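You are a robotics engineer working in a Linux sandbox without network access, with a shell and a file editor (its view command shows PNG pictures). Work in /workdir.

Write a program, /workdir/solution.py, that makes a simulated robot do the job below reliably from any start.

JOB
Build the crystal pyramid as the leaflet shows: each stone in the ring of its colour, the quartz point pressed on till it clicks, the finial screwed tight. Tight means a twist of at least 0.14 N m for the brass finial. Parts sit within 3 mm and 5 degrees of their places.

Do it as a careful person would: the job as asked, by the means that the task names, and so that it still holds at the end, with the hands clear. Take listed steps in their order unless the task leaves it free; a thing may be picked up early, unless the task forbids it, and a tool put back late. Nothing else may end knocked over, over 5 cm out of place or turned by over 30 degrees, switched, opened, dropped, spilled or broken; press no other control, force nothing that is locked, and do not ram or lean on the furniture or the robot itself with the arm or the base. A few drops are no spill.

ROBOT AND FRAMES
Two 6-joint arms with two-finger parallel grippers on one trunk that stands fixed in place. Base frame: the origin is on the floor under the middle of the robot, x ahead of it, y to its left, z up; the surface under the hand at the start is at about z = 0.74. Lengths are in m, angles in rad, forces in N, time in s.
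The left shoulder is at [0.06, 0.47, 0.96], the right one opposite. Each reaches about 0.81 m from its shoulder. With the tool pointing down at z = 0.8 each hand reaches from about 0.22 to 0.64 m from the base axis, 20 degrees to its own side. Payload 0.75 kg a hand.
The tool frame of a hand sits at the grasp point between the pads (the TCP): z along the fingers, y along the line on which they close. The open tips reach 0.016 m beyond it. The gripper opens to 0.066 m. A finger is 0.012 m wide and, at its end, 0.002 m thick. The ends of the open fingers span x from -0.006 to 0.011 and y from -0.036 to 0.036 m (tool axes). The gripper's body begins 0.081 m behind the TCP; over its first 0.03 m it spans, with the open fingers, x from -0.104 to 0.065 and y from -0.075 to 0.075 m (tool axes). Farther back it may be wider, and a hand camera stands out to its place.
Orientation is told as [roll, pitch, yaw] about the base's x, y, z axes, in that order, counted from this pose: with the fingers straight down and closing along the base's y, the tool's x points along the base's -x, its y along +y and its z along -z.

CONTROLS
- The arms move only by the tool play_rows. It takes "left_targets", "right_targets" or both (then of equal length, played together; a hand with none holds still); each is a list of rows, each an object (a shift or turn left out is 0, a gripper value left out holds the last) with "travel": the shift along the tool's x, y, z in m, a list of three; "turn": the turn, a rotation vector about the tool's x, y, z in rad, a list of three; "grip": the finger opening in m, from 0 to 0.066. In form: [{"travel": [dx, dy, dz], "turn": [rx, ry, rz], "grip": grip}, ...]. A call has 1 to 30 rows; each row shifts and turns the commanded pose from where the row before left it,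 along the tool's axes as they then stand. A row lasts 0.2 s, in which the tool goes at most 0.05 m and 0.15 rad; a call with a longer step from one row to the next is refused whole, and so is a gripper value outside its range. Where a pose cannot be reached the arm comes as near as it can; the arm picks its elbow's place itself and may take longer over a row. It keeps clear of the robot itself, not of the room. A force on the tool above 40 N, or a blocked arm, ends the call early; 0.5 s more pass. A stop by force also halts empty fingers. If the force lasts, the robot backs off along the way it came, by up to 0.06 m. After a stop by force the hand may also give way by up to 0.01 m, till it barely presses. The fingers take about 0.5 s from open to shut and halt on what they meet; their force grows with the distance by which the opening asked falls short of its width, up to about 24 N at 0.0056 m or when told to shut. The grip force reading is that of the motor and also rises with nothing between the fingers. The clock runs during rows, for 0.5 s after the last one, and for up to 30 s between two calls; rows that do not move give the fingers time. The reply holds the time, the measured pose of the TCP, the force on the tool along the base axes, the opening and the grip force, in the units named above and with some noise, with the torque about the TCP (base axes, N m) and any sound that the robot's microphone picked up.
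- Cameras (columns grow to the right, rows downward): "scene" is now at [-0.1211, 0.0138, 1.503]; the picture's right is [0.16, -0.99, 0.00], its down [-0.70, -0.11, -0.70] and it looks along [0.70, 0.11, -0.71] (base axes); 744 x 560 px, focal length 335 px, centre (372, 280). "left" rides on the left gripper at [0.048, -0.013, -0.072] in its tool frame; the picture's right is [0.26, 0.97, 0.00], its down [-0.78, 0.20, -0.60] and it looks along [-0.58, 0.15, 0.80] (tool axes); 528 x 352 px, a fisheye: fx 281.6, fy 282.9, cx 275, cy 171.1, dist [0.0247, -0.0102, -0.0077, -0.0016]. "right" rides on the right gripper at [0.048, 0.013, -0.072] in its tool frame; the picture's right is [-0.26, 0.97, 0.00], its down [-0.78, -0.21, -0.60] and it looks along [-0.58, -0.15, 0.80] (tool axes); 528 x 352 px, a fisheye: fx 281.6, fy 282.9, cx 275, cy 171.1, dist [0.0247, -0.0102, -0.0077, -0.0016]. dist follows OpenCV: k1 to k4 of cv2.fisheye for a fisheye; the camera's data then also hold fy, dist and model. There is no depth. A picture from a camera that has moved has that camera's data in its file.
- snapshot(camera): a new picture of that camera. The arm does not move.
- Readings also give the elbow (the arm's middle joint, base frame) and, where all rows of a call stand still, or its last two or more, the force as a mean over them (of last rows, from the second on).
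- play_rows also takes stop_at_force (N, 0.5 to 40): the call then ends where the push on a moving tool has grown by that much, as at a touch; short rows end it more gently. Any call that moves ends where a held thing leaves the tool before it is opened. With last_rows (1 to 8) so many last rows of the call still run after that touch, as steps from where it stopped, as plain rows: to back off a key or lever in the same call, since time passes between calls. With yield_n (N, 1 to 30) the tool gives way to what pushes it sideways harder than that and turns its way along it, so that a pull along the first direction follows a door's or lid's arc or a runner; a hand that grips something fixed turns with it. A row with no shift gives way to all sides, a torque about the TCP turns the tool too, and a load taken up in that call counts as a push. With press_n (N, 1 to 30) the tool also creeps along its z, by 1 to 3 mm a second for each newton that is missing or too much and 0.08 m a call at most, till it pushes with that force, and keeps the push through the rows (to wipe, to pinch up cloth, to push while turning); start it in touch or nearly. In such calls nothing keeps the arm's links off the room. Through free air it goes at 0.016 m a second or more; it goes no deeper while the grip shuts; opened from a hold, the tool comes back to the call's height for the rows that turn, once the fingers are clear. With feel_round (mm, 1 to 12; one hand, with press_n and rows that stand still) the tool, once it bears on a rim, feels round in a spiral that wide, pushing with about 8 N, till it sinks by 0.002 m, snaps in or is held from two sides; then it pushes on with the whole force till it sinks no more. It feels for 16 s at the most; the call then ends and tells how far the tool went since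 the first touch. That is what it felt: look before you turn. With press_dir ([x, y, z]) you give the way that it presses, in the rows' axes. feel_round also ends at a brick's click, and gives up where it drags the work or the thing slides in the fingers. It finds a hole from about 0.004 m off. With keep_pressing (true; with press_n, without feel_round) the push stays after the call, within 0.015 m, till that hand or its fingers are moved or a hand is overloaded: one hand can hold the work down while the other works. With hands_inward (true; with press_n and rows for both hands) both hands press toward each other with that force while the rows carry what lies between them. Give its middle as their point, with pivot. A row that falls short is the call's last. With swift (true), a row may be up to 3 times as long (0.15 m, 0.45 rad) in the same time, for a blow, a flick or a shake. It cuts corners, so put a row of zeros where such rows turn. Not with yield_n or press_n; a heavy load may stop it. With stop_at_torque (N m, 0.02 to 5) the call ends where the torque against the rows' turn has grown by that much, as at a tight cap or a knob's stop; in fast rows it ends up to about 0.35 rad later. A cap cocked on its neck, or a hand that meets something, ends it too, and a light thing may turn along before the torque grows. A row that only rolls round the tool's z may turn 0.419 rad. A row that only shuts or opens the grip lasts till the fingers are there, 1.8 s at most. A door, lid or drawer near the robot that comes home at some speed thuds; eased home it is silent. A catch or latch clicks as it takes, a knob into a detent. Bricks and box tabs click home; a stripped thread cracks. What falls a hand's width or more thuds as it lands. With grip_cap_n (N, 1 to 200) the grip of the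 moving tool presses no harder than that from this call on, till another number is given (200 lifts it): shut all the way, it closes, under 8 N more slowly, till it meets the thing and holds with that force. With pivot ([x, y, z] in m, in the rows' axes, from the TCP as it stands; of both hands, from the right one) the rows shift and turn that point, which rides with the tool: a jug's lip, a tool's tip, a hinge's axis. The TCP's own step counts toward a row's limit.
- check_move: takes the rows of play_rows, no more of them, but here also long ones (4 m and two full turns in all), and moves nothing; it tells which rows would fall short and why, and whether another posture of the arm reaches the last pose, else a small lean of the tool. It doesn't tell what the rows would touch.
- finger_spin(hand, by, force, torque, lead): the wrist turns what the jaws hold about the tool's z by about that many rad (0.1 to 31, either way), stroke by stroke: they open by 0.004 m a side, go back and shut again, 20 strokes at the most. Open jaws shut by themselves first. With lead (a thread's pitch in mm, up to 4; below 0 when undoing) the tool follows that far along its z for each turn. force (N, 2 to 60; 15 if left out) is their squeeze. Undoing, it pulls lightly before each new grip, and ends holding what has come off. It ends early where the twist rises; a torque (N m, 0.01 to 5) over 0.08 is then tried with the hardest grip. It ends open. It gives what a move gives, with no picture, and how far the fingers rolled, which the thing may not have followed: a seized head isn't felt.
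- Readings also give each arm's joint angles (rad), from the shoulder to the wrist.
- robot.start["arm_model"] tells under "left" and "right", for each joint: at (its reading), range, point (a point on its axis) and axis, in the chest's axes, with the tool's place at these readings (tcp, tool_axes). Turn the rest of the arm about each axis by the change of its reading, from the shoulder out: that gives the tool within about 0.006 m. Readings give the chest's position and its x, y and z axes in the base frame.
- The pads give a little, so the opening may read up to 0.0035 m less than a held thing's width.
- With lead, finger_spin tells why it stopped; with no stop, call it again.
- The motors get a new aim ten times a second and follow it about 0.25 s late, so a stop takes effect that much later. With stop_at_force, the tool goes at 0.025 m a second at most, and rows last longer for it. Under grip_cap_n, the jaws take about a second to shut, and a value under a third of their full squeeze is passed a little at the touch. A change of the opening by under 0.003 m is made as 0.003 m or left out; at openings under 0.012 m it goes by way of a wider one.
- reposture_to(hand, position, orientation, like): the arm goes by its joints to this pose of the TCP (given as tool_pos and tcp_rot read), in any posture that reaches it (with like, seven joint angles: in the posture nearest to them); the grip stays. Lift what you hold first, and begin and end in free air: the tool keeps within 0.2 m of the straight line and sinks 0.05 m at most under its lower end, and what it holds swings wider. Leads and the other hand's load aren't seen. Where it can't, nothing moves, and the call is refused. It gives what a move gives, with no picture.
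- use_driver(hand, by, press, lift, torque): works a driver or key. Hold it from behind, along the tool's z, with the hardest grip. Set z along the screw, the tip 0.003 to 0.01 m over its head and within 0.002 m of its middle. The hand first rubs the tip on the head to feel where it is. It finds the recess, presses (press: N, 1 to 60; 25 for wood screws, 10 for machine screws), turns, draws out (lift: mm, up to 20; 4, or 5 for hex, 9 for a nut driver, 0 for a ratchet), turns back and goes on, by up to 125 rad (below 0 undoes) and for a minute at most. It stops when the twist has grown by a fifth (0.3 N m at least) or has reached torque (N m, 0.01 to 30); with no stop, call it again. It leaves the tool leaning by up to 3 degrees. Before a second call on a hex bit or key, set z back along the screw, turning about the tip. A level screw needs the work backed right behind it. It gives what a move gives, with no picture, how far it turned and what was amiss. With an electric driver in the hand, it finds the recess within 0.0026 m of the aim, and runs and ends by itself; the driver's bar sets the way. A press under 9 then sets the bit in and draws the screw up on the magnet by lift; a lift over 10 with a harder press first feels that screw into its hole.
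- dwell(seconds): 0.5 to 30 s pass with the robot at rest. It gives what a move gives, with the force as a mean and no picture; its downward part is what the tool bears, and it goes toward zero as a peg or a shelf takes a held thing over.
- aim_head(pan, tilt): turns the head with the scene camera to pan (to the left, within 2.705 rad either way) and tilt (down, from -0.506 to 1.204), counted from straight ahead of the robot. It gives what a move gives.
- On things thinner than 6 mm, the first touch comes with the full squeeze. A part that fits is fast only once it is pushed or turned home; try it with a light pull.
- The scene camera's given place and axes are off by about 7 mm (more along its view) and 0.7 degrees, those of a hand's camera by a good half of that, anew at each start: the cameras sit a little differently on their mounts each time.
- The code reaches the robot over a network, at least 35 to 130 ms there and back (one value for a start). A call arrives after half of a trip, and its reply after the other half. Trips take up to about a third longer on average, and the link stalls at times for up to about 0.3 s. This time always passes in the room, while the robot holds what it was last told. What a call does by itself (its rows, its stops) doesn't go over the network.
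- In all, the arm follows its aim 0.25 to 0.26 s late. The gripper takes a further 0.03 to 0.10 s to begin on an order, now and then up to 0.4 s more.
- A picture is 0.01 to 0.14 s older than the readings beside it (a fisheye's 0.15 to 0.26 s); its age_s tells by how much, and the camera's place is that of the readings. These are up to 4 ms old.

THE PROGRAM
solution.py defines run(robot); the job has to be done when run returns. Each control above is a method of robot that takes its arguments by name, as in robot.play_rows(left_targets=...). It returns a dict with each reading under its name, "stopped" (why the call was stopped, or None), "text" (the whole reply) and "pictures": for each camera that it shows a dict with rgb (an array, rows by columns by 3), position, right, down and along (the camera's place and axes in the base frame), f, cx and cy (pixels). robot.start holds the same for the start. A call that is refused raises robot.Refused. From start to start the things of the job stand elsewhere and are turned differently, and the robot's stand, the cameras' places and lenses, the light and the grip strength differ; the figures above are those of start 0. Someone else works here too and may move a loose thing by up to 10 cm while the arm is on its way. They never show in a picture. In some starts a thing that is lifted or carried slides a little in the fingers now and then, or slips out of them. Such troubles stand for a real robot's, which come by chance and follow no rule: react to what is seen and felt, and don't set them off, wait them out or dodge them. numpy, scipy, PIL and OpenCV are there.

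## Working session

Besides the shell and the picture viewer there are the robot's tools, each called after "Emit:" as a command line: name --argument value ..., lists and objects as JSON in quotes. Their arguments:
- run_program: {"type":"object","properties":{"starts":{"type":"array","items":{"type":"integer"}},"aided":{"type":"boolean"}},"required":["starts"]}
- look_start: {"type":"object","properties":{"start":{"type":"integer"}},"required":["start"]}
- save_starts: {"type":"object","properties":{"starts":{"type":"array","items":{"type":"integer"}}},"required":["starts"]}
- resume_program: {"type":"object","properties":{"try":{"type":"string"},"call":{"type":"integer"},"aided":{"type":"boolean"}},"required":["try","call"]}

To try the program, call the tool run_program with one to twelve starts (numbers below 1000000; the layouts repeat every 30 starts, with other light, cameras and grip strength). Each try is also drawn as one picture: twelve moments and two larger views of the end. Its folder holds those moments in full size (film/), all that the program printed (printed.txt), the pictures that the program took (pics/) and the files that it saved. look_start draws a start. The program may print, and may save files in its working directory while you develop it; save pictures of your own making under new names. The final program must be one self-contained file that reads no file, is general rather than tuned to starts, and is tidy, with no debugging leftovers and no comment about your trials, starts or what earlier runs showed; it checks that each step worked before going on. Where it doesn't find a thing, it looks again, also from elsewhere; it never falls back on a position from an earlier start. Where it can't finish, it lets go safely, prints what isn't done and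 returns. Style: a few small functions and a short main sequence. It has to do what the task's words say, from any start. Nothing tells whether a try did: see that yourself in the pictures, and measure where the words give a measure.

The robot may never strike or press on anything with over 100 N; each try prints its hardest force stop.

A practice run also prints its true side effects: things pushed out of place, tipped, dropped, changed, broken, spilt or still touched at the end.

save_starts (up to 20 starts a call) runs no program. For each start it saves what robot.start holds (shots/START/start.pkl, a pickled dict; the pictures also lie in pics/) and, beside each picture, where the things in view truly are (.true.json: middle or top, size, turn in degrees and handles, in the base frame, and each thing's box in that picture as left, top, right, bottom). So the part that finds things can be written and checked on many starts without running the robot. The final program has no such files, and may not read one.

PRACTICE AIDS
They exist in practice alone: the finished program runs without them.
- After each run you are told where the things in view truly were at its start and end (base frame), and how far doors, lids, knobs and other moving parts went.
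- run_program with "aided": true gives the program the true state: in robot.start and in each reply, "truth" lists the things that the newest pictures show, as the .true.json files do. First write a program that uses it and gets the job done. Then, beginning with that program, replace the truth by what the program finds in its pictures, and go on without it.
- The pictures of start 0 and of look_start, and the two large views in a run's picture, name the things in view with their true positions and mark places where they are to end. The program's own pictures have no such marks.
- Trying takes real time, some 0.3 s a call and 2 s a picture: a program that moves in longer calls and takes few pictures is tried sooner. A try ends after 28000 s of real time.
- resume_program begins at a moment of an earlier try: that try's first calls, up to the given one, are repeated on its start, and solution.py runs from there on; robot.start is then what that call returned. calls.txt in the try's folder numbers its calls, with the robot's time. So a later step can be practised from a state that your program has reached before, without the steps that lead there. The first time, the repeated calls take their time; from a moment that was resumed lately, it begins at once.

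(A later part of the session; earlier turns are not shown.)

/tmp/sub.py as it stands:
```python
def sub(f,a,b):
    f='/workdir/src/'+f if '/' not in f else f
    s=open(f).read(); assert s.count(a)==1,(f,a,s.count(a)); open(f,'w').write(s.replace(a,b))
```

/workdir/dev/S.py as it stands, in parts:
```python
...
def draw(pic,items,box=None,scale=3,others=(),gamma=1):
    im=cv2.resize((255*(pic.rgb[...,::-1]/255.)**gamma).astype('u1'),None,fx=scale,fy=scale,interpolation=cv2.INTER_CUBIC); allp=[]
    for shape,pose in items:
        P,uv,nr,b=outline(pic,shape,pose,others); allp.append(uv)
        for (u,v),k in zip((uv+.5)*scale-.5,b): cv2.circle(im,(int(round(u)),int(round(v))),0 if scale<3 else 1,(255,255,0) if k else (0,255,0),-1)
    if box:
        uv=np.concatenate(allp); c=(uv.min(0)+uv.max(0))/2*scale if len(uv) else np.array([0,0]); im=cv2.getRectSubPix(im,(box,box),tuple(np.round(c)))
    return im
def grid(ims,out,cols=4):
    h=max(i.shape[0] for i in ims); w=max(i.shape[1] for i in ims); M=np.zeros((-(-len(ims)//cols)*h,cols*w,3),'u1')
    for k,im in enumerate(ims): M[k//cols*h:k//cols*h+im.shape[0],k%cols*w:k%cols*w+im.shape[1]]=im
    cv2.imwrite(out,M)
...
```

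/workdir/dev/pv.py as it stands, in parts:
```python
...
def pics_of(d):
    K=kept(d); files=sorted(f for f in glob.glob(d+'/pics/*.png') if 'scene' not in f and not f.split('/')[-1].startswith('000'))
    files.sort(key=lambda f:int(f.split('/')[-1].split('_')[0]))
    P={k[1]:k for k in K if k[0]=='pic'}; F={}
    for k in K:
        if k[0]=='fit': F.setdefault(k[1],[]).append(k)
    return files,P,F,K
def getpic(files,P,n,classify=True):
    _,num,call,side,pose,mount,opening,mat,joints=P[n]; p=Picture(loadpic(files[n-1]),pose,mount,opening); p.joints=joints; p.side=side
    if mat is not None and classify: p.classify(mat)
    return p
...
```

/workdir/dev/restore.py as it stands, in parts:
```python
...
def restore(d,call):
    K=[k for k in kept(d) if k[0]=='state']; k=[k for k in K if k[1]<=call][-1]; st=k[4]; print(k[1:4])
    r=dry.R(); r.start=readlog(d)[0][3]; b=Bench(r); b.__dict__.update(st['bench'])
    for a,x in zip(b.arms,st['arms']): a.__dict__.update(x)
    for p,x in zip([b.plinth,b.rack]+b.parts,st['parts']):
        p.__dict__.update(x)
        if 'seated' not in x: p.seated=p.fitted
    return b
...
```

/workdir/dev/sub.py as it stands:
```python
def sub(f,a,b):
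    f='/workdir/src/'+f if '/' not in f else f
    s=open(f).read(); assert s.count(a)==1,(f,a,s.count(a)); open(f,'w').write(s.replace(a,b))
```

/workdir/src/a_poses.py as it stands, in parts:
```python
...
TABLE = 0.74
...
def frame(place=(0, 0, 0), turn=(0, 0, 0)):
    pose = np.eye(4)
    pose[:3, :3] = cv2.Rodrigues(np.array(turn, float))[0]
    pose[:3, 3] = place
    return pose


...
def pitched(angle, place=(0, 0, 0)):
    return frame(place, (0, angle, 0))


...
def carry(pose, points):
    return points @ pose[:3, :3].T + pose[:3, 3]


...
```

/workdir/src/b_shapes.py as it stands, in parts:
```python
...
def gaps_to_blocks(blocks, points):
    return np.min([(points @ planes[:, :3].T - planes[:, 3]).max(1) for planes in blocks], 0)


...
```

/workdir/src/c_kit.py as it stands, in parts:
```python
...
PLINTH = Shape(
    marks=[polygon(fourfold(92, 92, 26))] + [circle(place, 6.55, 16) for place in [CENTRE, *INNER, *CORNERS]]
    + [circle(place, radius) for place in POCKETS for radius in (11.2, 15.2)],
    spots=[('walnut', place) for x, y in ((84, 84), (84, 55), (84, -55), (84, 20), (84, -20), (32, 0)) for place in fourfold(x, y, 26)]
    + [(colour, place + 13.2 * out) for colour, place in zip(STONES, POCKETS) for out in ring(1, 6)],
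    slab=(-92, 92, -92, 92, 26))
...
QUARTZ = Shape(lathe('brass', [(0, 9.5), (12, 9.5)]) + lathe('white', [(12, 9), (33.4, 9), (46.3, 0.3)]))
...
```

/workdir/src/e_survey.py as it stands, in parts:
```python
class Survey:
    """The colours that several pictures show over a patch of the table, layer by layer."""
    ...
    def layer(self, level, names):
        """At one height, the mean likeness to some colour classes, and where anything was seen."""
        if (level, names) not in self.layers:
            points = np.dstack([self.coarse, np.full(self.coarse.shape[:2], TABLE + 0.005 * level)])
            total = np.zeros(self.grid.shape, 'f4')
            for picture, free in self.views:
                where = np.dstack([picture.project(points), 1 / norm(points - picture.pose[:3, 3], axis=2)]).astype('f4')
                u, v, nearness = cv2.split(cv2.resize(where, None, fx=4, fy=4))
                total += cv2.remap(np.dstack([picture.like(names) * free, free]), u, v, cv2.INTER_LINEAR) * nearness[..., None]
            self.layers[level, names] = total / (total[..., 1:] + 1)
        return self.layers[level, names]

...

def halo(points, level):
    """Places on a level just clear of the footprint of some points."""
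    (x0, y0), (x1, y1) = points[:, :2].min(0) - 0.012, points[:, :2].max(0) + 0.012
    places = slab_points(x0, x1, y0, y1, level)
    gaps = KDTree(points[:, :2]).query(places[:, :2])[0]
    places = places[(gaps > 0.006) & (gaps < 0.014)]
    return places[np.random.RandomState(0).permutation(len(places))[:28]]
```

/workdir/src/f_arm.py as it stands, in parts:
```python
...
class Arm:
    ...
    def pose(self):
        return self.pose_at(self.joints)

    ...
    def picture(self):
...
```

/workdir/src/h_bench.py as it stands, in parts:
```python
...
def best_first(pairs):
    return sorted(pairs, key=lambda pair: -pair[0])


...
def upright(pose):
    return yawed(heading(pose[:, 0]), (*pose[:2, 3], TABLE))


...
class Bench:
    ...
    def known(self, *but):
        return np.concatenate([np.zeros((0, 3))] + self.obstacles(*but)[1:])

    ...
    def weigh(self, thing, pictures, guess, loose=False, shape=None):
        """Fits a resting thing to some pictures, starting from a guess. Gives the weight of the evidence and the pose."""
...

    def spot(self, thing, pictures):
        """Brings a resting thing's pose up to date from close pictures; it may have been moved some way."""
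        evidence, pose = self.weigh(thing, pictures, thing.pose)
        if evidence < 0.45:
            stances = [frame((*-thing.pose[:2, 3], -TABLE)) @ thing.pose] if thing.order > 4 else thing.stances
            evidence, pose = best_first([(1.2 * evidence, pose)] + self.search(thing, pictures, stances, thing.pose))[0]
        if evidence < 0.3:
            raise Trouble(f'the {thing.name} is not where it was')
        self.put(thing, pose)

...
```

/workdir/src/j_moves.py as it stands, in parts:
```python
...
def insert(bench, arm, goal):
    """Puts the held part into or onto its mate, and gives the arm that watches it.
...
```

```bash
cd /workdir && for d in runs/01[578]_start*; do awk -v d=${d:5} '$3=="look_for"{n=$1; p=$4" "$5; k=0} $3=="search" && n && k<2 && index($0,p){k++; s=$0; sub(/.*search /,"",s); gsub(/ +/," ",s); o[k]=substr(s,1,62); if(k==2) print d, n, o[1], "|", o[2]}' $d/notes.txt | head -3; done | cut -c1-170; cat src/a_poses.py | sed -n 1,89p
```

```text
015_start103 408 blue stone 0.64@[527 447 740] | blue stone 0.03 0.32@[525 427 756]L 0.26@[413 106 773]L
015_start103 681 tie frame 0.72@[ 530 -257 739] | tie frame 0.03 0.46@[ 530 -257 739] 0.10@[ 516 -227 751] 0.05@
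015_start103 725 tie frame 0.19@[386 52 747] 0.03@[529 84 746] 0.03@[418 -88 74 | tie frame 0.03 0.55@[384 51 762] 0.18@[381 66 764] 0.06@[246 2
015_start106 292 quartz point 0.43@[455 225 750]L | quartz point 0.03 0.27@[445 225 759]L 0.12@[686 -55 772] 0.11@
015_start106 344 quartz point 0.52@[437 359 749]L 0.12@[ 743 -103 740] 0.11@[73 | quartz point 0.03 0.13@[684 -64 773] 0.11@[688 11 770] 0.10@[6
015_start110 484 purple stone 0.00@[ 752 -168 740] | purple stone 0.03 0.56@[447 203 770]L
015_start118 573 pink stone 0.05@[ 781 -120 741] | pink stone 0.03 0.63@[424 201 759]L
015_start118 878 pyramid frame 0.73@[ 387 -305 740] 0.56@[ 386 -302 741] | pyramid frame 0.03 0.14@[ 378 -297 752] 0.12@[ 377 -323 757] 0
015_start91 79 blue stone 0.90@[377 167 740] | blue stone 0.03 0.56@[374 149 749]L 0.28@[552 -26 761]L 0.07@[
015_start91 339 quartz point 0.48@[448 349 749]L 0.12@[686 -96 741] 0.12@[675  | quartz point 0.03 0.27@[437 354 764]L 0.15@[655 -36 772] 0.13@
015_start91 398 quartz point 0.60@[430 415 749]L 0.14@[686 -95 741] 0.13@[679  | quartz point 0.03 0.22@[659 -38 771] 0.14@[661 -62 767] 0.13@[
015_start92 376 tall post 0.44@[ 391 -615 745]L 0.36@[ 405 -482 747]L 0.26@[ 4 | tall post 0.03 0.61@[382 120 766] 0.19@[ 381 -423 771]L
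015_start92 445 tall post 0.46@[ 392 -619 743]L 0.36@[ 404 -487 745]L 0.25@[ 5 | tall post 0.03 0.47@[483 152 771]L 0.36@[357 86 771]L 0.35@[50
015_start95 275 tall post 0.43@[ 341 -500 748]L 0.38@[ 290 -542 747]L 0.27@[ 4 | tall post 0.03 0.53@[396 45 766] 0.49@[ 315 -503 751]L 0.36@[ 
017_start123 289 green stone 0.59@[413 412 741] | green stone 0.03 0.28@[ 788 -402 780]L 0.27@[418 420 761]L 0.1
017_start127 381 tall post 0.43@[ 251 -545 745]L 0.39@[ 386 -516 741]L 0.36@[ 2 | tall post 0.03 0.42@[ 241 -610 736]L 0.33@[ 267 -485 755]L 0.2
017_start127 438 tall post 0.47@[ 335 -498 747]L 0.40@[ 258 -542 744]L 0.40@[ 2 | tall post 0.03 0.35@[ 236 -610 743]L 0.31@[ 286 -490 751]L 0.2
017_start127 495 tall post 0.34@[ 299 -500 747]L 0.21@[737 457 740] 0.10@[585 1 | tall post 0.03 0.34@[ 271 -495 750]L 0.32@[ 242 -608 734]L 0.2
017_start130 84 disc 0.81@[252 -14 740] 0.27@[ 501 -555 740] | disc 0.03 0.19@[ 496 -558 752] 0.12@[ 503 -542 751] 0.12@[182 
017_start134 178 disc 0.67@[412 606 738] 0.48@[411 592 741] 0.32@[ 520 -394 740 | disc 0.03 0.15@[ 508 -539 759] 0.15@[ 517 -368 753] 0.14@[ 504
017_start134 722 pyramid frame 0.65@[402 -78 740] | pyramid frame 0.03 0.17@[398 -71 750] 0.08@[385 -90 764] 0.06@
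017_start135 137 pink stone 0.55@[431 146 750]L | pink stone 0.03 0.54@[430 145 751]L 0.53@[610 -9 755]L 0.09@[5
018_start124 504 purple stone 0.85@[333 313 741] | purple stone 0.03 0.49@[332 333 757]L 0.31@[301 143 766]L
018_start127 686 tie frame 0.68@[ 554 -201 740] | tie frame 0.03 0.43@[ 555 -201 740] 0.13@[ 547 -182 746] 0.06@
018_start127 776 tie frame 0.69@[ 600 -275 740] | tie frame 0.03 0.45@[ 600 -275 740] 0.24@[ 597 -268 743] 0.06@
018_start127 831 tie frame 0.65@[ 593 -256 739] | tie frame 0.03 0.43@[ 593 -256 739] 0.15@[ 585 -242 745] 0.05@
018_start139 453 purple stone 0.58@[405 226 752]L | purple stone 0.03 0.41@[406 237 761]L 0.35@[410 187 769]L
018_start139 762 green stone 0.44@[ 798 -350 749]L 0.38@[ 789 -353 742] 0.35@[  | green stone 0.03 0.34@[ 798 -431 768]L 0.29@[ 753 -356 792]L 0
018_start139 802 pyramid frame 0.07@[699 -12 741] 0.05@[660 -8 739] 0.04@[395 6 | pyramid frame 0.03 0.18@[371 66 764] 0.17@[375 127 766] 0.16@[
018_start143 155 green stone 0.83@[400 214 742] | green stone 0.03 0.37@[406 209 760]L 0.07@[381 262 785]L
018_start143 351 quartz point 0.15@[651 28 739] 0.09@[638 58 740] 0.07@[637 -47 | quartz point 0.03 0.60@[329 198 776]L 0.11@[611 9 773] 0.10@[6
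018_start147 875 pyramid frame 0.72@[327 6 740] | pyramid frame 0.03 0.15@[318 43 767] 0.09@[318 -15 757] 0.09@[
018_start147 928 pyramid frame 0.73@[325 9 740] | pyramid frame 0.03 0.17@[320 45 764] 0.10@[317 -8 756] 0.09@[3
018_start149 717 tie frame 0.07@[ 470 -482 739] 0.06@[ 328 -496 738] 0.05@[ 332 | tie frame 0.03 0.54@[410 271 765] 0.08@[328 143 768] 0.08@[307
018_start149 830 tie frame 0.06@[ 468 -482 740] 0.06@[ 327 -488 738] 0.05@[ 330 | tie frame 0.03 0.54@[430 257 761] 0.04@[ 331 -412 759] 0.04@[ 
018_start157 655 pyramid frame 0.64@[ 259 -165 740] | pyramid frame 0.03 0.08@[ 257 -169 754] 0.04@[ 306 -509 762] 0
"""Builds the crystal pyramid.

Lengths are in metres unless a table says millimetres; poses are 4x4 matrices in the base frame.
"""
import collections
import contextlib
import copy
import itertools

import cv2
import numpy as np
from numpy.linalg import inv, norm
from scipy.linalg import block_diag
from scipy.optimize import least_squares
from scipy.spatial import KDTree
from scipy.spatial.transform import Rotation

TABLE = 0.74
MM = 0.001
DOWN = np.diag([-1.0, 1, -1, 1])


class Trouble(Exception):
    """A step did not work."""


# ---------------------------------------------------------------------------------------------- poses

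def frame(place=(0, 0, 0), turn=(0, 0, 0)):
    pose = np.eye(4)
    pose[:3, :3] = cv2.Rodrigues(np.array(turn, float))[0]
    pose[:3, 3] = place
    return pose


def yawed(angle, place=(0, 0, 0)):
    return frame(place, (0, 0, angle))


def pitched(angle, place=(0, 0, 0)):
    return frame(place, (0, angle, 0))


def pointing(azimuth, tilt, place=(0, 0, 0)):
    """A tool pose whose camera faces the azimuth, with the fingers tilted from straight down towards it."""
    return yawed(azimuth, place) @ pitched(-tilt) @ DOWN


def raised(pose, height):
    return frame((0, 0, height)) @ pose


def screw(pose):
    """The shift and the rotation vector of a pose, as six numbers."""
    return np.r_[pose[:3, 3], Rotation.from_matrix(pose[:3, :3]).as_rotvec()]


def between(start, end, step):
    """Poses along the straight way from start to end, a step or less apart."""
    change = screw(inv(start) @ end)
    count = int(max(norm(change[:3]), 0.15 * norm(change[3:])) / step) + 1
    return [start @ frame(change[:3] * k / count, change[3:] * k / count) for k in range(1, count + 1)]


def carry(pose, points):
    return points @ pose[:3, :3].T + pose[:3, 3]


def unit(vectors):
    return vectors / np.maximum(norm(vectors, axis=-1, keepdims=True), 1e-12)


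def heading(vector):
    return np.arctan2(vector[1], vector[0])


def turns(count, span=2 * np.pi):
    return [yawed(span * k / count) for k in range(count)]


def ring(radius, count):
    angles = (np.arange(count) + 0.5) * 2 * np.pi / count
    return radius * np.c_[np.cos(angles), np.sin(angles), np.zeros(count)]


def fourfold(x, y, z=0.0):
    return [carry(turn, np.array([x, y, z])) for turn in turns(4)]
```

```bash
cd /workdir && python3 - <<'EOF'
import sys; sys.path.insert(0,'dev')
from sub import sub
sub('e_survey.py','''

def halo(points, level):''','''
    def volume(self, colour):
        """How well the pictures agree that each little cube over the patch has a colour; the outermost ones are empty."""
        layers = np.stack([self.layer(level, (colour,)) for level in np.arange(0, 0.2, self.CELL) / 0.005], 2)
        return np.pad((layers[..., 0] / (10 - 9 * layers[..., 1]))[1:-1, 1:-1, 1:-1] ** 3, 1)

    def roam(self, shape, count):
        """The likeliest poses of a thing that may lie anyhow. Random poses are bred while the volume gets ever sharper."""
        colour, random = shape.colours[-1] if shape is QUARTZ else shape.colours[0], np.random.default_rng(0)
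        volume, spots = self.volume(colour), np.array([place for own, place in shape.spots if own == colour]) / self.CELL
        odds, middle = volume.ravel().astype(float) ** 2 + 1e-12, spots.mean(0)
        places = np.array(np.unravel_index(random.choice(volume.size, 200000, p=odds / odds.sum()), volume.shape)).T
        spins, spots = Rotation.from_quat(random.normal(size=(len(places), 4))), spots - middle
        places = places - spins.apply(random.choice(spots, len(places)))

        def scores(blur):
            blurred, parts = gaussian_filter(volume, blur), []
            for turn, place in zip(np.array_split(spins.as_matrix(), 20), np.array_split(places, 20)):
                parts.append(map_coordinates(blurred, (turn @ spots.T + place[..., None]).swapaxes(0, 1), order=0).mean(1))
            return np.concatenate(parts)

        kept = np.argsort(-scores(2))[:400]
        for blur in np.geomspace(2, 0.5, 14):
            jolts = random.normal(size=(400 * 30, 6)) * blur * (np.arange(400 * 30) % 30 > 0)[:, None] * random.random((400 * 30, 1))
            places = places[kept.repeat(30)] + jolts[:, :3]
            spins = Rotation.from_rotvec(1.5 * jolts[:, 3:] / norm(spots, axis=1).max()) * spins[kept.repeat(30)]
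            merits = scores(blur)
            kept = merits.reshape(400, 30).argmax(1) + 30 * np.arange(400)
        for _ in range(count):
            best = kept[merits[kept].argmax()]
            place = (places[best] - spins[best].apply(middle)) * self.CELL + (*self.grid[0, 0], TABLE)
            yield merits[best], frame(place, spins[best].as_rotvec())
            merits[norm(places - places[best], axis=1) < 4] = 0


def halo(points, level):''')
sub('a_poses.py','from scipy.optimize','from scipy.ndimage import gaussian_filter, map_coordinates\nfrom scipy.optimize')
EOF
cat > dev/roam_test.py <<'EOF'
import sys; sys.path.insert(0,'/workdir/dev')
from pv import *
import restore as RS
CASES=[('018_start139',802,'pyramid frame'),('018_start149',717,'tie frame'),('018_start149',830,'tie frame'),('015_start103',725,'tie frame'),('015_start110',484,'purple stone'),('015_start118',573,'pink stone'),
 ('015_start92',376,'tall post'),('015_start92',445,'tall post'),('015_start95',275,'tall post'),('017_start127',381,'tall post'),('018_start143',351,'quartz point'),('018_start139',453,'purple stone')]
def case(run,call,name):
    d='/workdir/runs/'+run; files,P,F,K=pics_of(d); st=[k for k in K if k[0]=='state' and k[2]=='take_stock' and k[1]<=call][-1]
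    b=RS.restore(d,st[1]); first=[int(l.split()[0]) for l in open(d+'/notes.txt') if ' look_for ' in l and int(l.split()[0])>=st[1]][0]
    ns=[n for n in P if st[1]<P[n][2]<=first]; pics=[getpic(files,P,n) for n in ns]
    for n,p in zip(ns,pics):
        if n in F: p.pose=F[n][0][6]
    same=[p for p in b.parts if p.name==name]; part=next((p for p in same if p.pose is None),None) or next(p for p in same if not p.fitted); part.pose=None
    return b,part,pics
if __name__=='__main__':
    ims=[]
    for c in [CASES[int(a)] for a in sys.argv[1:]] or CASES:
        b,part,pics=case(*c); t=time.time(); ab=b.plinth.pose[:2,3]
        found=list(Survey(pics,ab-0.17,ab+0.17,b.known(part,b.plinth,b.rack)).roam(part.shape,4)); t=time.time()-t
        W=[b.weigh(part,pics,pose,True) for s,pose in found]
        print(c,len(pics),'%.1fs'%t)
        for (s,p0),(e,p) in zip(found,W): print('    %.2f -> %.2f'%(s,e),(p[:3,3]*1e3).round(),'tilt %.0f'%np.degrees(np.arccos(p[2,2])),'moved %.1f'%(norm(carry(p,part.shape.skin)-carry(p0,part.shape.skin),axis=1).max()*1e3))
        e,p=best_first(W)[0]; ims+=[draw(q,[(part.shape,p)],330,1.6,gamma=0.8) for q in pics[-3::2]]
    grid(ims,'/tmp/v.png',4)
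EOF
python3 dev/roam_test.py 0 1 4 6 9 10 2>&1 | grep -v "^(.*take_stock"
```

```text
('018_start139', 802, 'pyramid frame') 11 5.2s
    0.04 -> 0.63 [363.  93. 798.] tilt 20 moved 6.5
    0.03 -> 0.32 [347. 100. 797.] tilt 7 moved 8.3
    0.03 -> 0.30 [341. 111. 802.] tilt 85 moved 6.5
    0.03 -> 0.40 [355.  97. 801.] tilt 72 moved 10.0
('018_start149', 717, 'tie frame') 11 3.8s
    0.07 -> 0.61 [409. 272. 776.] tilt 173 moved 3.1
    0.04 -> 0.32 [405. 254. 767.] tilt 8 moved 6.7
    0.03 -> 0.22 [393. 213. 772.] tilt 9 moved 10.5
    0.03 -> 0.24 [394. 223. 784.] tilt 169 moved 7.2
('015_start110', 484, 'purple stone') 11 4.2s
    0.16 -> 0.67 [450. 214. 771.] tilt 75 moved 11.6
    0.15 -> 0.73 [469. 204. 756.] tilt 3 moved 4.2
    0.00 -> 0.65 [450. 214. 771.] tilt 77 moved 15.0
    0.00 -> 0.65 [450. 214. 771.] tilt 77 moved 15.0
('015_start92', 376, 'tall post') 11 4.0s
    0.17 -> 0.65 [378. 124. 870.] tilt 177 moved 6.5
    0.16 -> 0.85 [383. 120. 750.] tilt 3 moved 11.4
    0.15 -> 0.59 [374. 132. 864.] tilt 171 moved 11.6
    0.15 -> 0.84 [383. 120. 751.] tilt 3 moved 14.0
('017_start127', 381, 'tall post') 11 2.9s
    0.24 -> 0.76 [355.  73. 761.] tilt 21 moved 5.9
    0.23 -> 0.74 [326.  97. 856.] tilt 158 moved 12.4
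    0.21 -> 0.77 [355.  73. 761.] tilt 21 moved 12.0
    0.20 -> 0.75 [326.  97. 855.] tilt 158 moved 9.1
('018_start143', 351, 'quartz point') 11 4.0s
    0.22 -> 0.31 [308. 157. 768.] tilt 65 moved 6.7
    0.00 -> 0.24 [317. 193. 793.] tilt 131 moved 9.4
    0.00 -> 0.24 [317. 193. 793.] tilt 131 moved 9.4
    0.00 -> 0.24 [317. 193. 793.] tilt 131 moved 9.4
```

View /tmp/v.png

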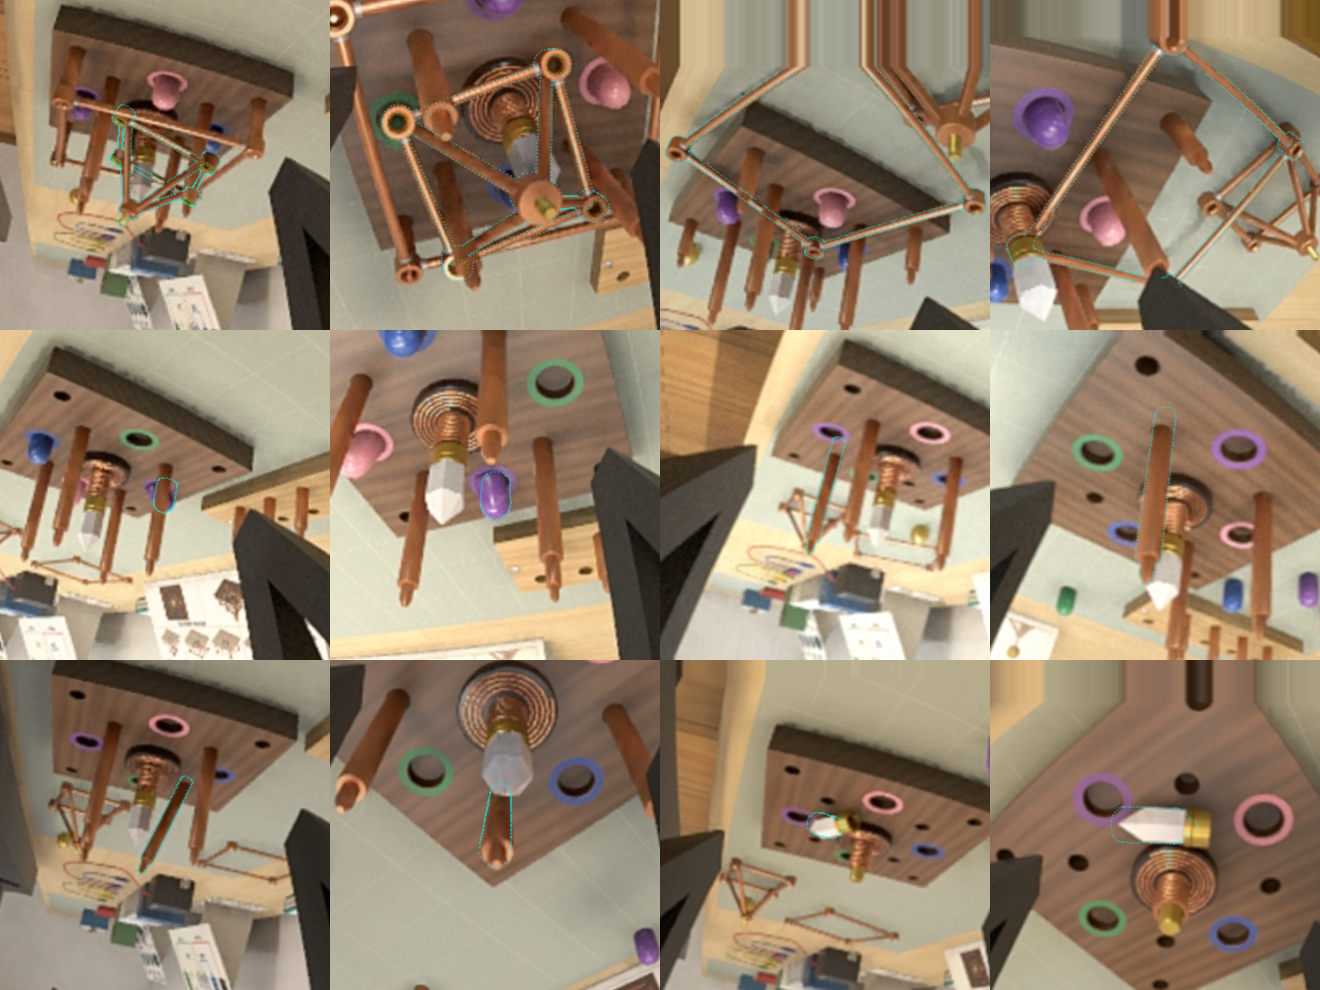

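```bash
cd /workdir && python3 - <<'EOF'
import re
s=open('src/e_survey.py').read()
a=s.index('    def volume(self'); b=s.index('def halo(')
s=s[:a]+'''    def volume(self, colours):
        """How well the pictures agree that each little cube over the patch has one of some colours; the outermost ones are empty."""
        layers = np.stack([self.layer(level, colours) for level in np.arange(0, 0.2, self.CELL) / 0.005], 2)
        return np.pad((layers[..., 0] / (10 - 9 * layers[..., 1]))[1:-1, 1:-1, 1:-1] ** 3, 1)

    def roam(self, shape, count):
        """The likeliest poses of a thing that may lie anyhow: random poses are bred while the volume comes into focus."""
        volume, spots = self.volume(tuple(set(shape.colours))), np.array([place for _, place in shape.spots]) / self.CELL
        random, odds, middle = np.random.default_rng(0), volume.ravel().astype(float) + 1e-12, spots.mean(0)
        spins = Rotation.from_quat(random.normal(size=(200000, 4)))
        places = np.array(np.unravel_index(random.choice(volume.size, len(spins), p=odds / odds.sum()), volume.shape)).T
        places = places - spins.apply(random.choice(spots - middle, len(spins)))

        def scores(blur):
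            blurred, batches = gaussian_filter(volume, blur) ** 0.5, zip(np.array_split(spins.as_matrix(), 20), np.array_split(places, 20))
            return np.concatenate([map_coordinates(blurred, (turn @ (spots - middle).T + place[..., None]).swapaxes(0, 1), order=0).mean(1)
                                   for turn, place in batches])

        kept, litter = np.argsort(-scores(2))[:400], np.linspace(0, 1, 30)[:, None]
        for blur in np.geomspace(2, 0.5, 14):
            jolts = (blur * litter * random.normal(size=(len(kept), len(litter), 6))).reshape(-1, 6)
            places = places[kept.repeat(len(litter))] + jolts[:, :3]
            spins = Rotation.from_rotvec(1.5 * jolts[:, 3:] / norm(spots - middle, axis=1).max()) * spins[kept.repeat(len(litter))]
            merits = scores(blur)
            kept = merits.reshape(len(kept), -1).argmax(1) + len(litter) * np.arange(len(kept))
        for _ in range(count):
            best = kept[merits[kept].argmax()]
            yield merits[best], frame((places[best] - spins[best].apply(middle)) * self.CELL + (*self.grid[0, 0], TABLE), spins[best].as_rotvec())
            merits[norm(places - places[best], axis=1) < 4] = 0


'''+s[b:]
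open('src/e_survey.py','w').write(s)
import sys; sys.path.insert(0,'dev')
from sub import sub
sub('h_bench.py','''    def spot(self, thing, pictures):''','''    def either_way(self, part, pictures, guess):
        """Weighs a loose part at a guessed pose and turned end for end. It cannot be deep in the plinth, and is more likely upright."""
        found = []
        for start in (guess, guess @ pitched(np.pi, (0, 0, part.height))):
            evidence, pose = self.weigh(part, pictures, start, loose=True)
            buried = gaps_to_blocks(PLINTH.blocks, carry(inv(self.plinth.pose) @ pose, part.shape.skin)).min() < -0.006
            found.append((0 if buried else evidence + 0.03 * pose[2, 2], pose))
        return best_first(found)[0]

    def search_build(self, part, pictures):
        """Searches over and about the plinth for a part that may lean or hang there. Gives pairs of evidence and pose."""
        middle = self.plinth.pose[:2, 3]
        likely = list(Survey(pictures, middle - 0.2, middle + 0.2, self.known(part, self.plinth, self.rack)).roam(part.shape, 4))
        return [self.either_way(part, pictures, rough) for score, rough in likely if score > 0.7 * likely[0][0]]

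    def spot(self, thing, pictures):''')
s=open('dev/roam_test.py').read()
a=s.index("        found=list("); b=s.index("        e,p=best_first")
s=s[:a]+'''        found=list(Survey(pics,ab-0.2,ab+0.2,b.known(part,b.plinth,b.rack)).roam(part.shape,4)); t=time.time()-t
        W=[b.either_way(part,pics,pose) for s,pose in found]
        print(c,len(pics),'%.1fs'%t,' | '.join('%.2f>%.2f z%.0f t%.0f'%(s,e,p[2,3]*1e3,np.degrees(np.arccos(p[2,2]))) for (s,p0),(e,p) in zip(found,W)))
'''+s[b:].replace("330,1.6","270,1.4").replace("v.png',4","v.png',6")
open('dev/roam_test.py','w').write(s)
EOF
python3 dev/roam_test.py 2>&1 | grep -v "^(.*take_stock"
```

```text
('018_start139', 802, 'pyramid frame') 11 6.8s 0.16>0.06 z795 t80 | 0.16>0.06 z790 t87 | 0.16>0.06 z792 t84 | 0.16>0.07 z790 t87
Traceback (most recent call last):
  File "/workdir/dev/roam_test.py", line 21, in <module>
    e,p=best_first(W)[0]; ims+=[draw(q,[(part.shape,p)],270,1.4,gamma=0.8) for q in pics[-3::2]]
                                ~~~~^^^^^^^^^^^^^^^^^^^^^^^^^^^^^^^^^^^^^^
  File "/workdir/dev/S.py", line 16, in draw
    uv=np.concatenate(allp); c=(uv.min(0)+uv.max(0))/2*scale if len(uv) else np.array([0,0]); im=cv2.getRectSubPix(im,(box,box),tuple(np.round(c)))
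                                                                                                 ~~~~~~~~~~~~~~~~~^^^^^^^^^^^^^^^^^^^^^^^^^^^^^^^^^
cv2.error: OpenCV(4.12.0) :-1: error: (-5:Bad argument) in function 'getRectSubPix'
> Overload resolution failed:
>  - Can't parse 'center'. Sequence item with index 0 has a wrong type
>  - Can't parse 'center'. Sequence item with index 0 has a wrong type
```

View /tmp/v.png

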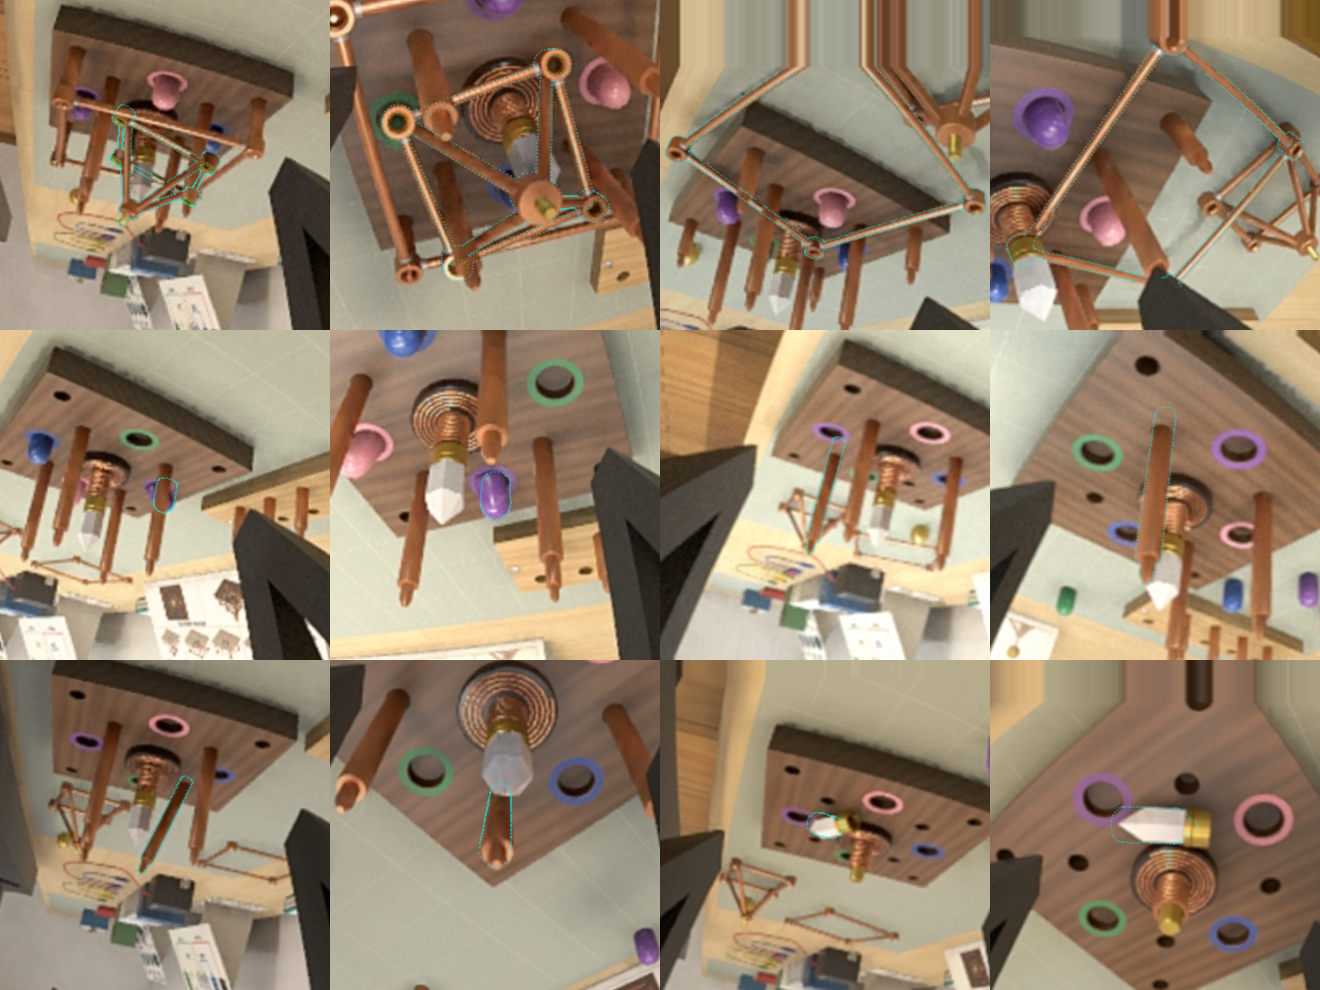

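```bash
cd /workdir && cat > /tmp/vol.py <<'EOF'
import sys; sys.path.insert(0,'/workdir/dev')
from roam_test import *
ims=[]
for k in (0,1,3):
    b,part,pics=case(*CASES[k]); ab=b.plinth.pose[:2,3]; S=Survey(pics,ab-0.2,ab+0.2,b.known(part,b.plinth,b.rack))
    for cols in (('copper',),('copper','brass')):
        V=S.volume(cols); im=np.vstack([V.max(2),V.max(0).T[::-1]]); ims.append(cv2.cvtColor(cv2.resize((255*im**0.5).astype('u1'),None,fx=1.1,fy=1.1),cv2.COLOR_GRAY2BGR)); print(V.max())
grid(ims,'/tmp/v.png',6)
EOF
python3 /tmp/vol.py | grep -v take
```

```text
0.28703943
0.28713617
0.24380243
0.33602032
0.25315592
0.2537792
```

View /tmp/v.png

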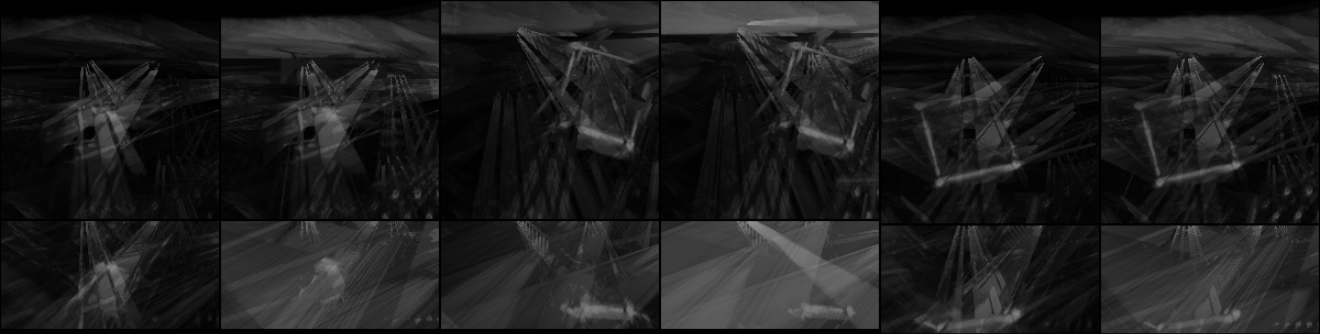

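```bash
cd /workdir && python3 - <<'EOF'
import sys; sys.path.insert(0,'dev')
from sub import sub
sub('e_survey.py',"1 / norm(points - picture.pose[:3, 3], axis=2)]","1 / norm(points - picture.pose[:3, 3], axis=2).clip(0.15)]")
s=open('src/e_survey.py').read()
a=s.index('    def volume(self'); b=s.index('        random, odds')
s=s[:a]+'''    def volume(self, colour):
        """How much more than its surroundings each little cube over the patch has a colour in all pictures."""
        layers = np.stack([self.layer(level, (colour,)) for level in np.arange(0, 0.2, self.CELL) / 0.005], 2)
        agreed = (layers[..., 0] / (10 - 9 * layers[..., 1])) ** 3
        return np.maximum(agreed - gaussian_filter(agreed, 6), 0)

    def roam(self, shape, count):
        """The likeliest poses of a thing that may lie anyhow: random poses are bred while the volume comes into focus."""
        colour = collections.Counter(colour for colour, _ in shape.spots).most_common(1)[0][0]
        volume, spots = self.volume(colour), np.array([place for own, place in shape.spots if own == colour]) / self.CELL
'''+s[b:]
open('src/e_survey.py','w').write(s)
s=open('dev/S.py').read().replace("np.array([0,0]); im","np.array([0.,0]); im"); open('dev/S.py','w').write(s)
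EOF
python3 dev/roam_test.py 2>&1 | grep -v "^(.*take_stock"
```

```text
('018_start139', 802, 'pyramid frame') 11 5.7s 0.12>0.58 z797 t19 | 0.11>0.09 z828 t111 | 0.10>0.00 z802 t85 | 0.10>0.36 z798 t3
('018_start149', 717, 'tie frame') 11 5.5s 0.20>0.65 z765 t7 | 0.13>0.65 z765 t7 | 0.12>0.68 z765 t7 | 0.10>0.35 z768 t8
('018_start149', 830, 'tie frame') 11 6.1s 0.22>0.65 z762 t8 | 0.13>0.66 z762 t8 | 0.12>0.40 z762 t7 | 0.11>0.65 z761 t8
('015_start103', 725, 'tie frame') 11 6.6s 0.22>0.71 z762 t12 | 0.14>0.71 z762 t11 | 0.13>0.22 z805 t44 | 0.13>0.71 z763 t12
('015_start110', 484, 'purple stone') 11 4.4s 0.33>0.00 z756 t8 | 0.33>0.65 z771 t77 | 0.00>0.67 z771 t77 | 0.00>0.67 z771 t77
('015_start118', 573, 'pink stone') 11 4.4s 0.28>0.00 z776 t125 | 0.26>0.00 z754 t36 | 0.26>0.00 z765 t51 | 0.00>0.00 z777 t124
('015_start92', 376, 'tall post') 11 4.2s 0.36>0.00 z865 t175 | 0.35>0.54 z765 t9 | 0.35>0.00 z750 t3 | 0.33>0.62 z766 t3
('015_start92', 445, 'tall post') 11 4.3s 0.33>0.52 z769 t89 | 0.32>0.51 z769 t88 | 0.28>0.39 z774 t90 | 0.27>0.40 z774 t91
('015_start95', 275, 'tall post') 11 3.9s 0.46>0.00 z751 t5 | 0.45>0.00 z751 t4 | 0.44>0.00 z751 t4 | 0.41>0.56 z766 t5
('017_start127', 381, 'tall post') 11 4.3s 0.45>0.79 z761 t21 | 0.44>0.78 z761 t21 | 0.41>0.78 z761 t21 | 0.40>0.78 z761 t21
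('018_start143', 351, 'quartz point') 11 4.5s 0.42>0.52 z780 t97 | 0.00>0.38 z789 t115 | 0.00>0.38 z789 t115 | 0.00>0.38 z789 t115
('018_start139', 453, 'purple stone') 11 4.0s 0.33>0.71 z751 t70 | 0.32>0.62 z739 t19 | 0.00>0.66 z752 t75 | 0.00>0.66 z752 t75
```

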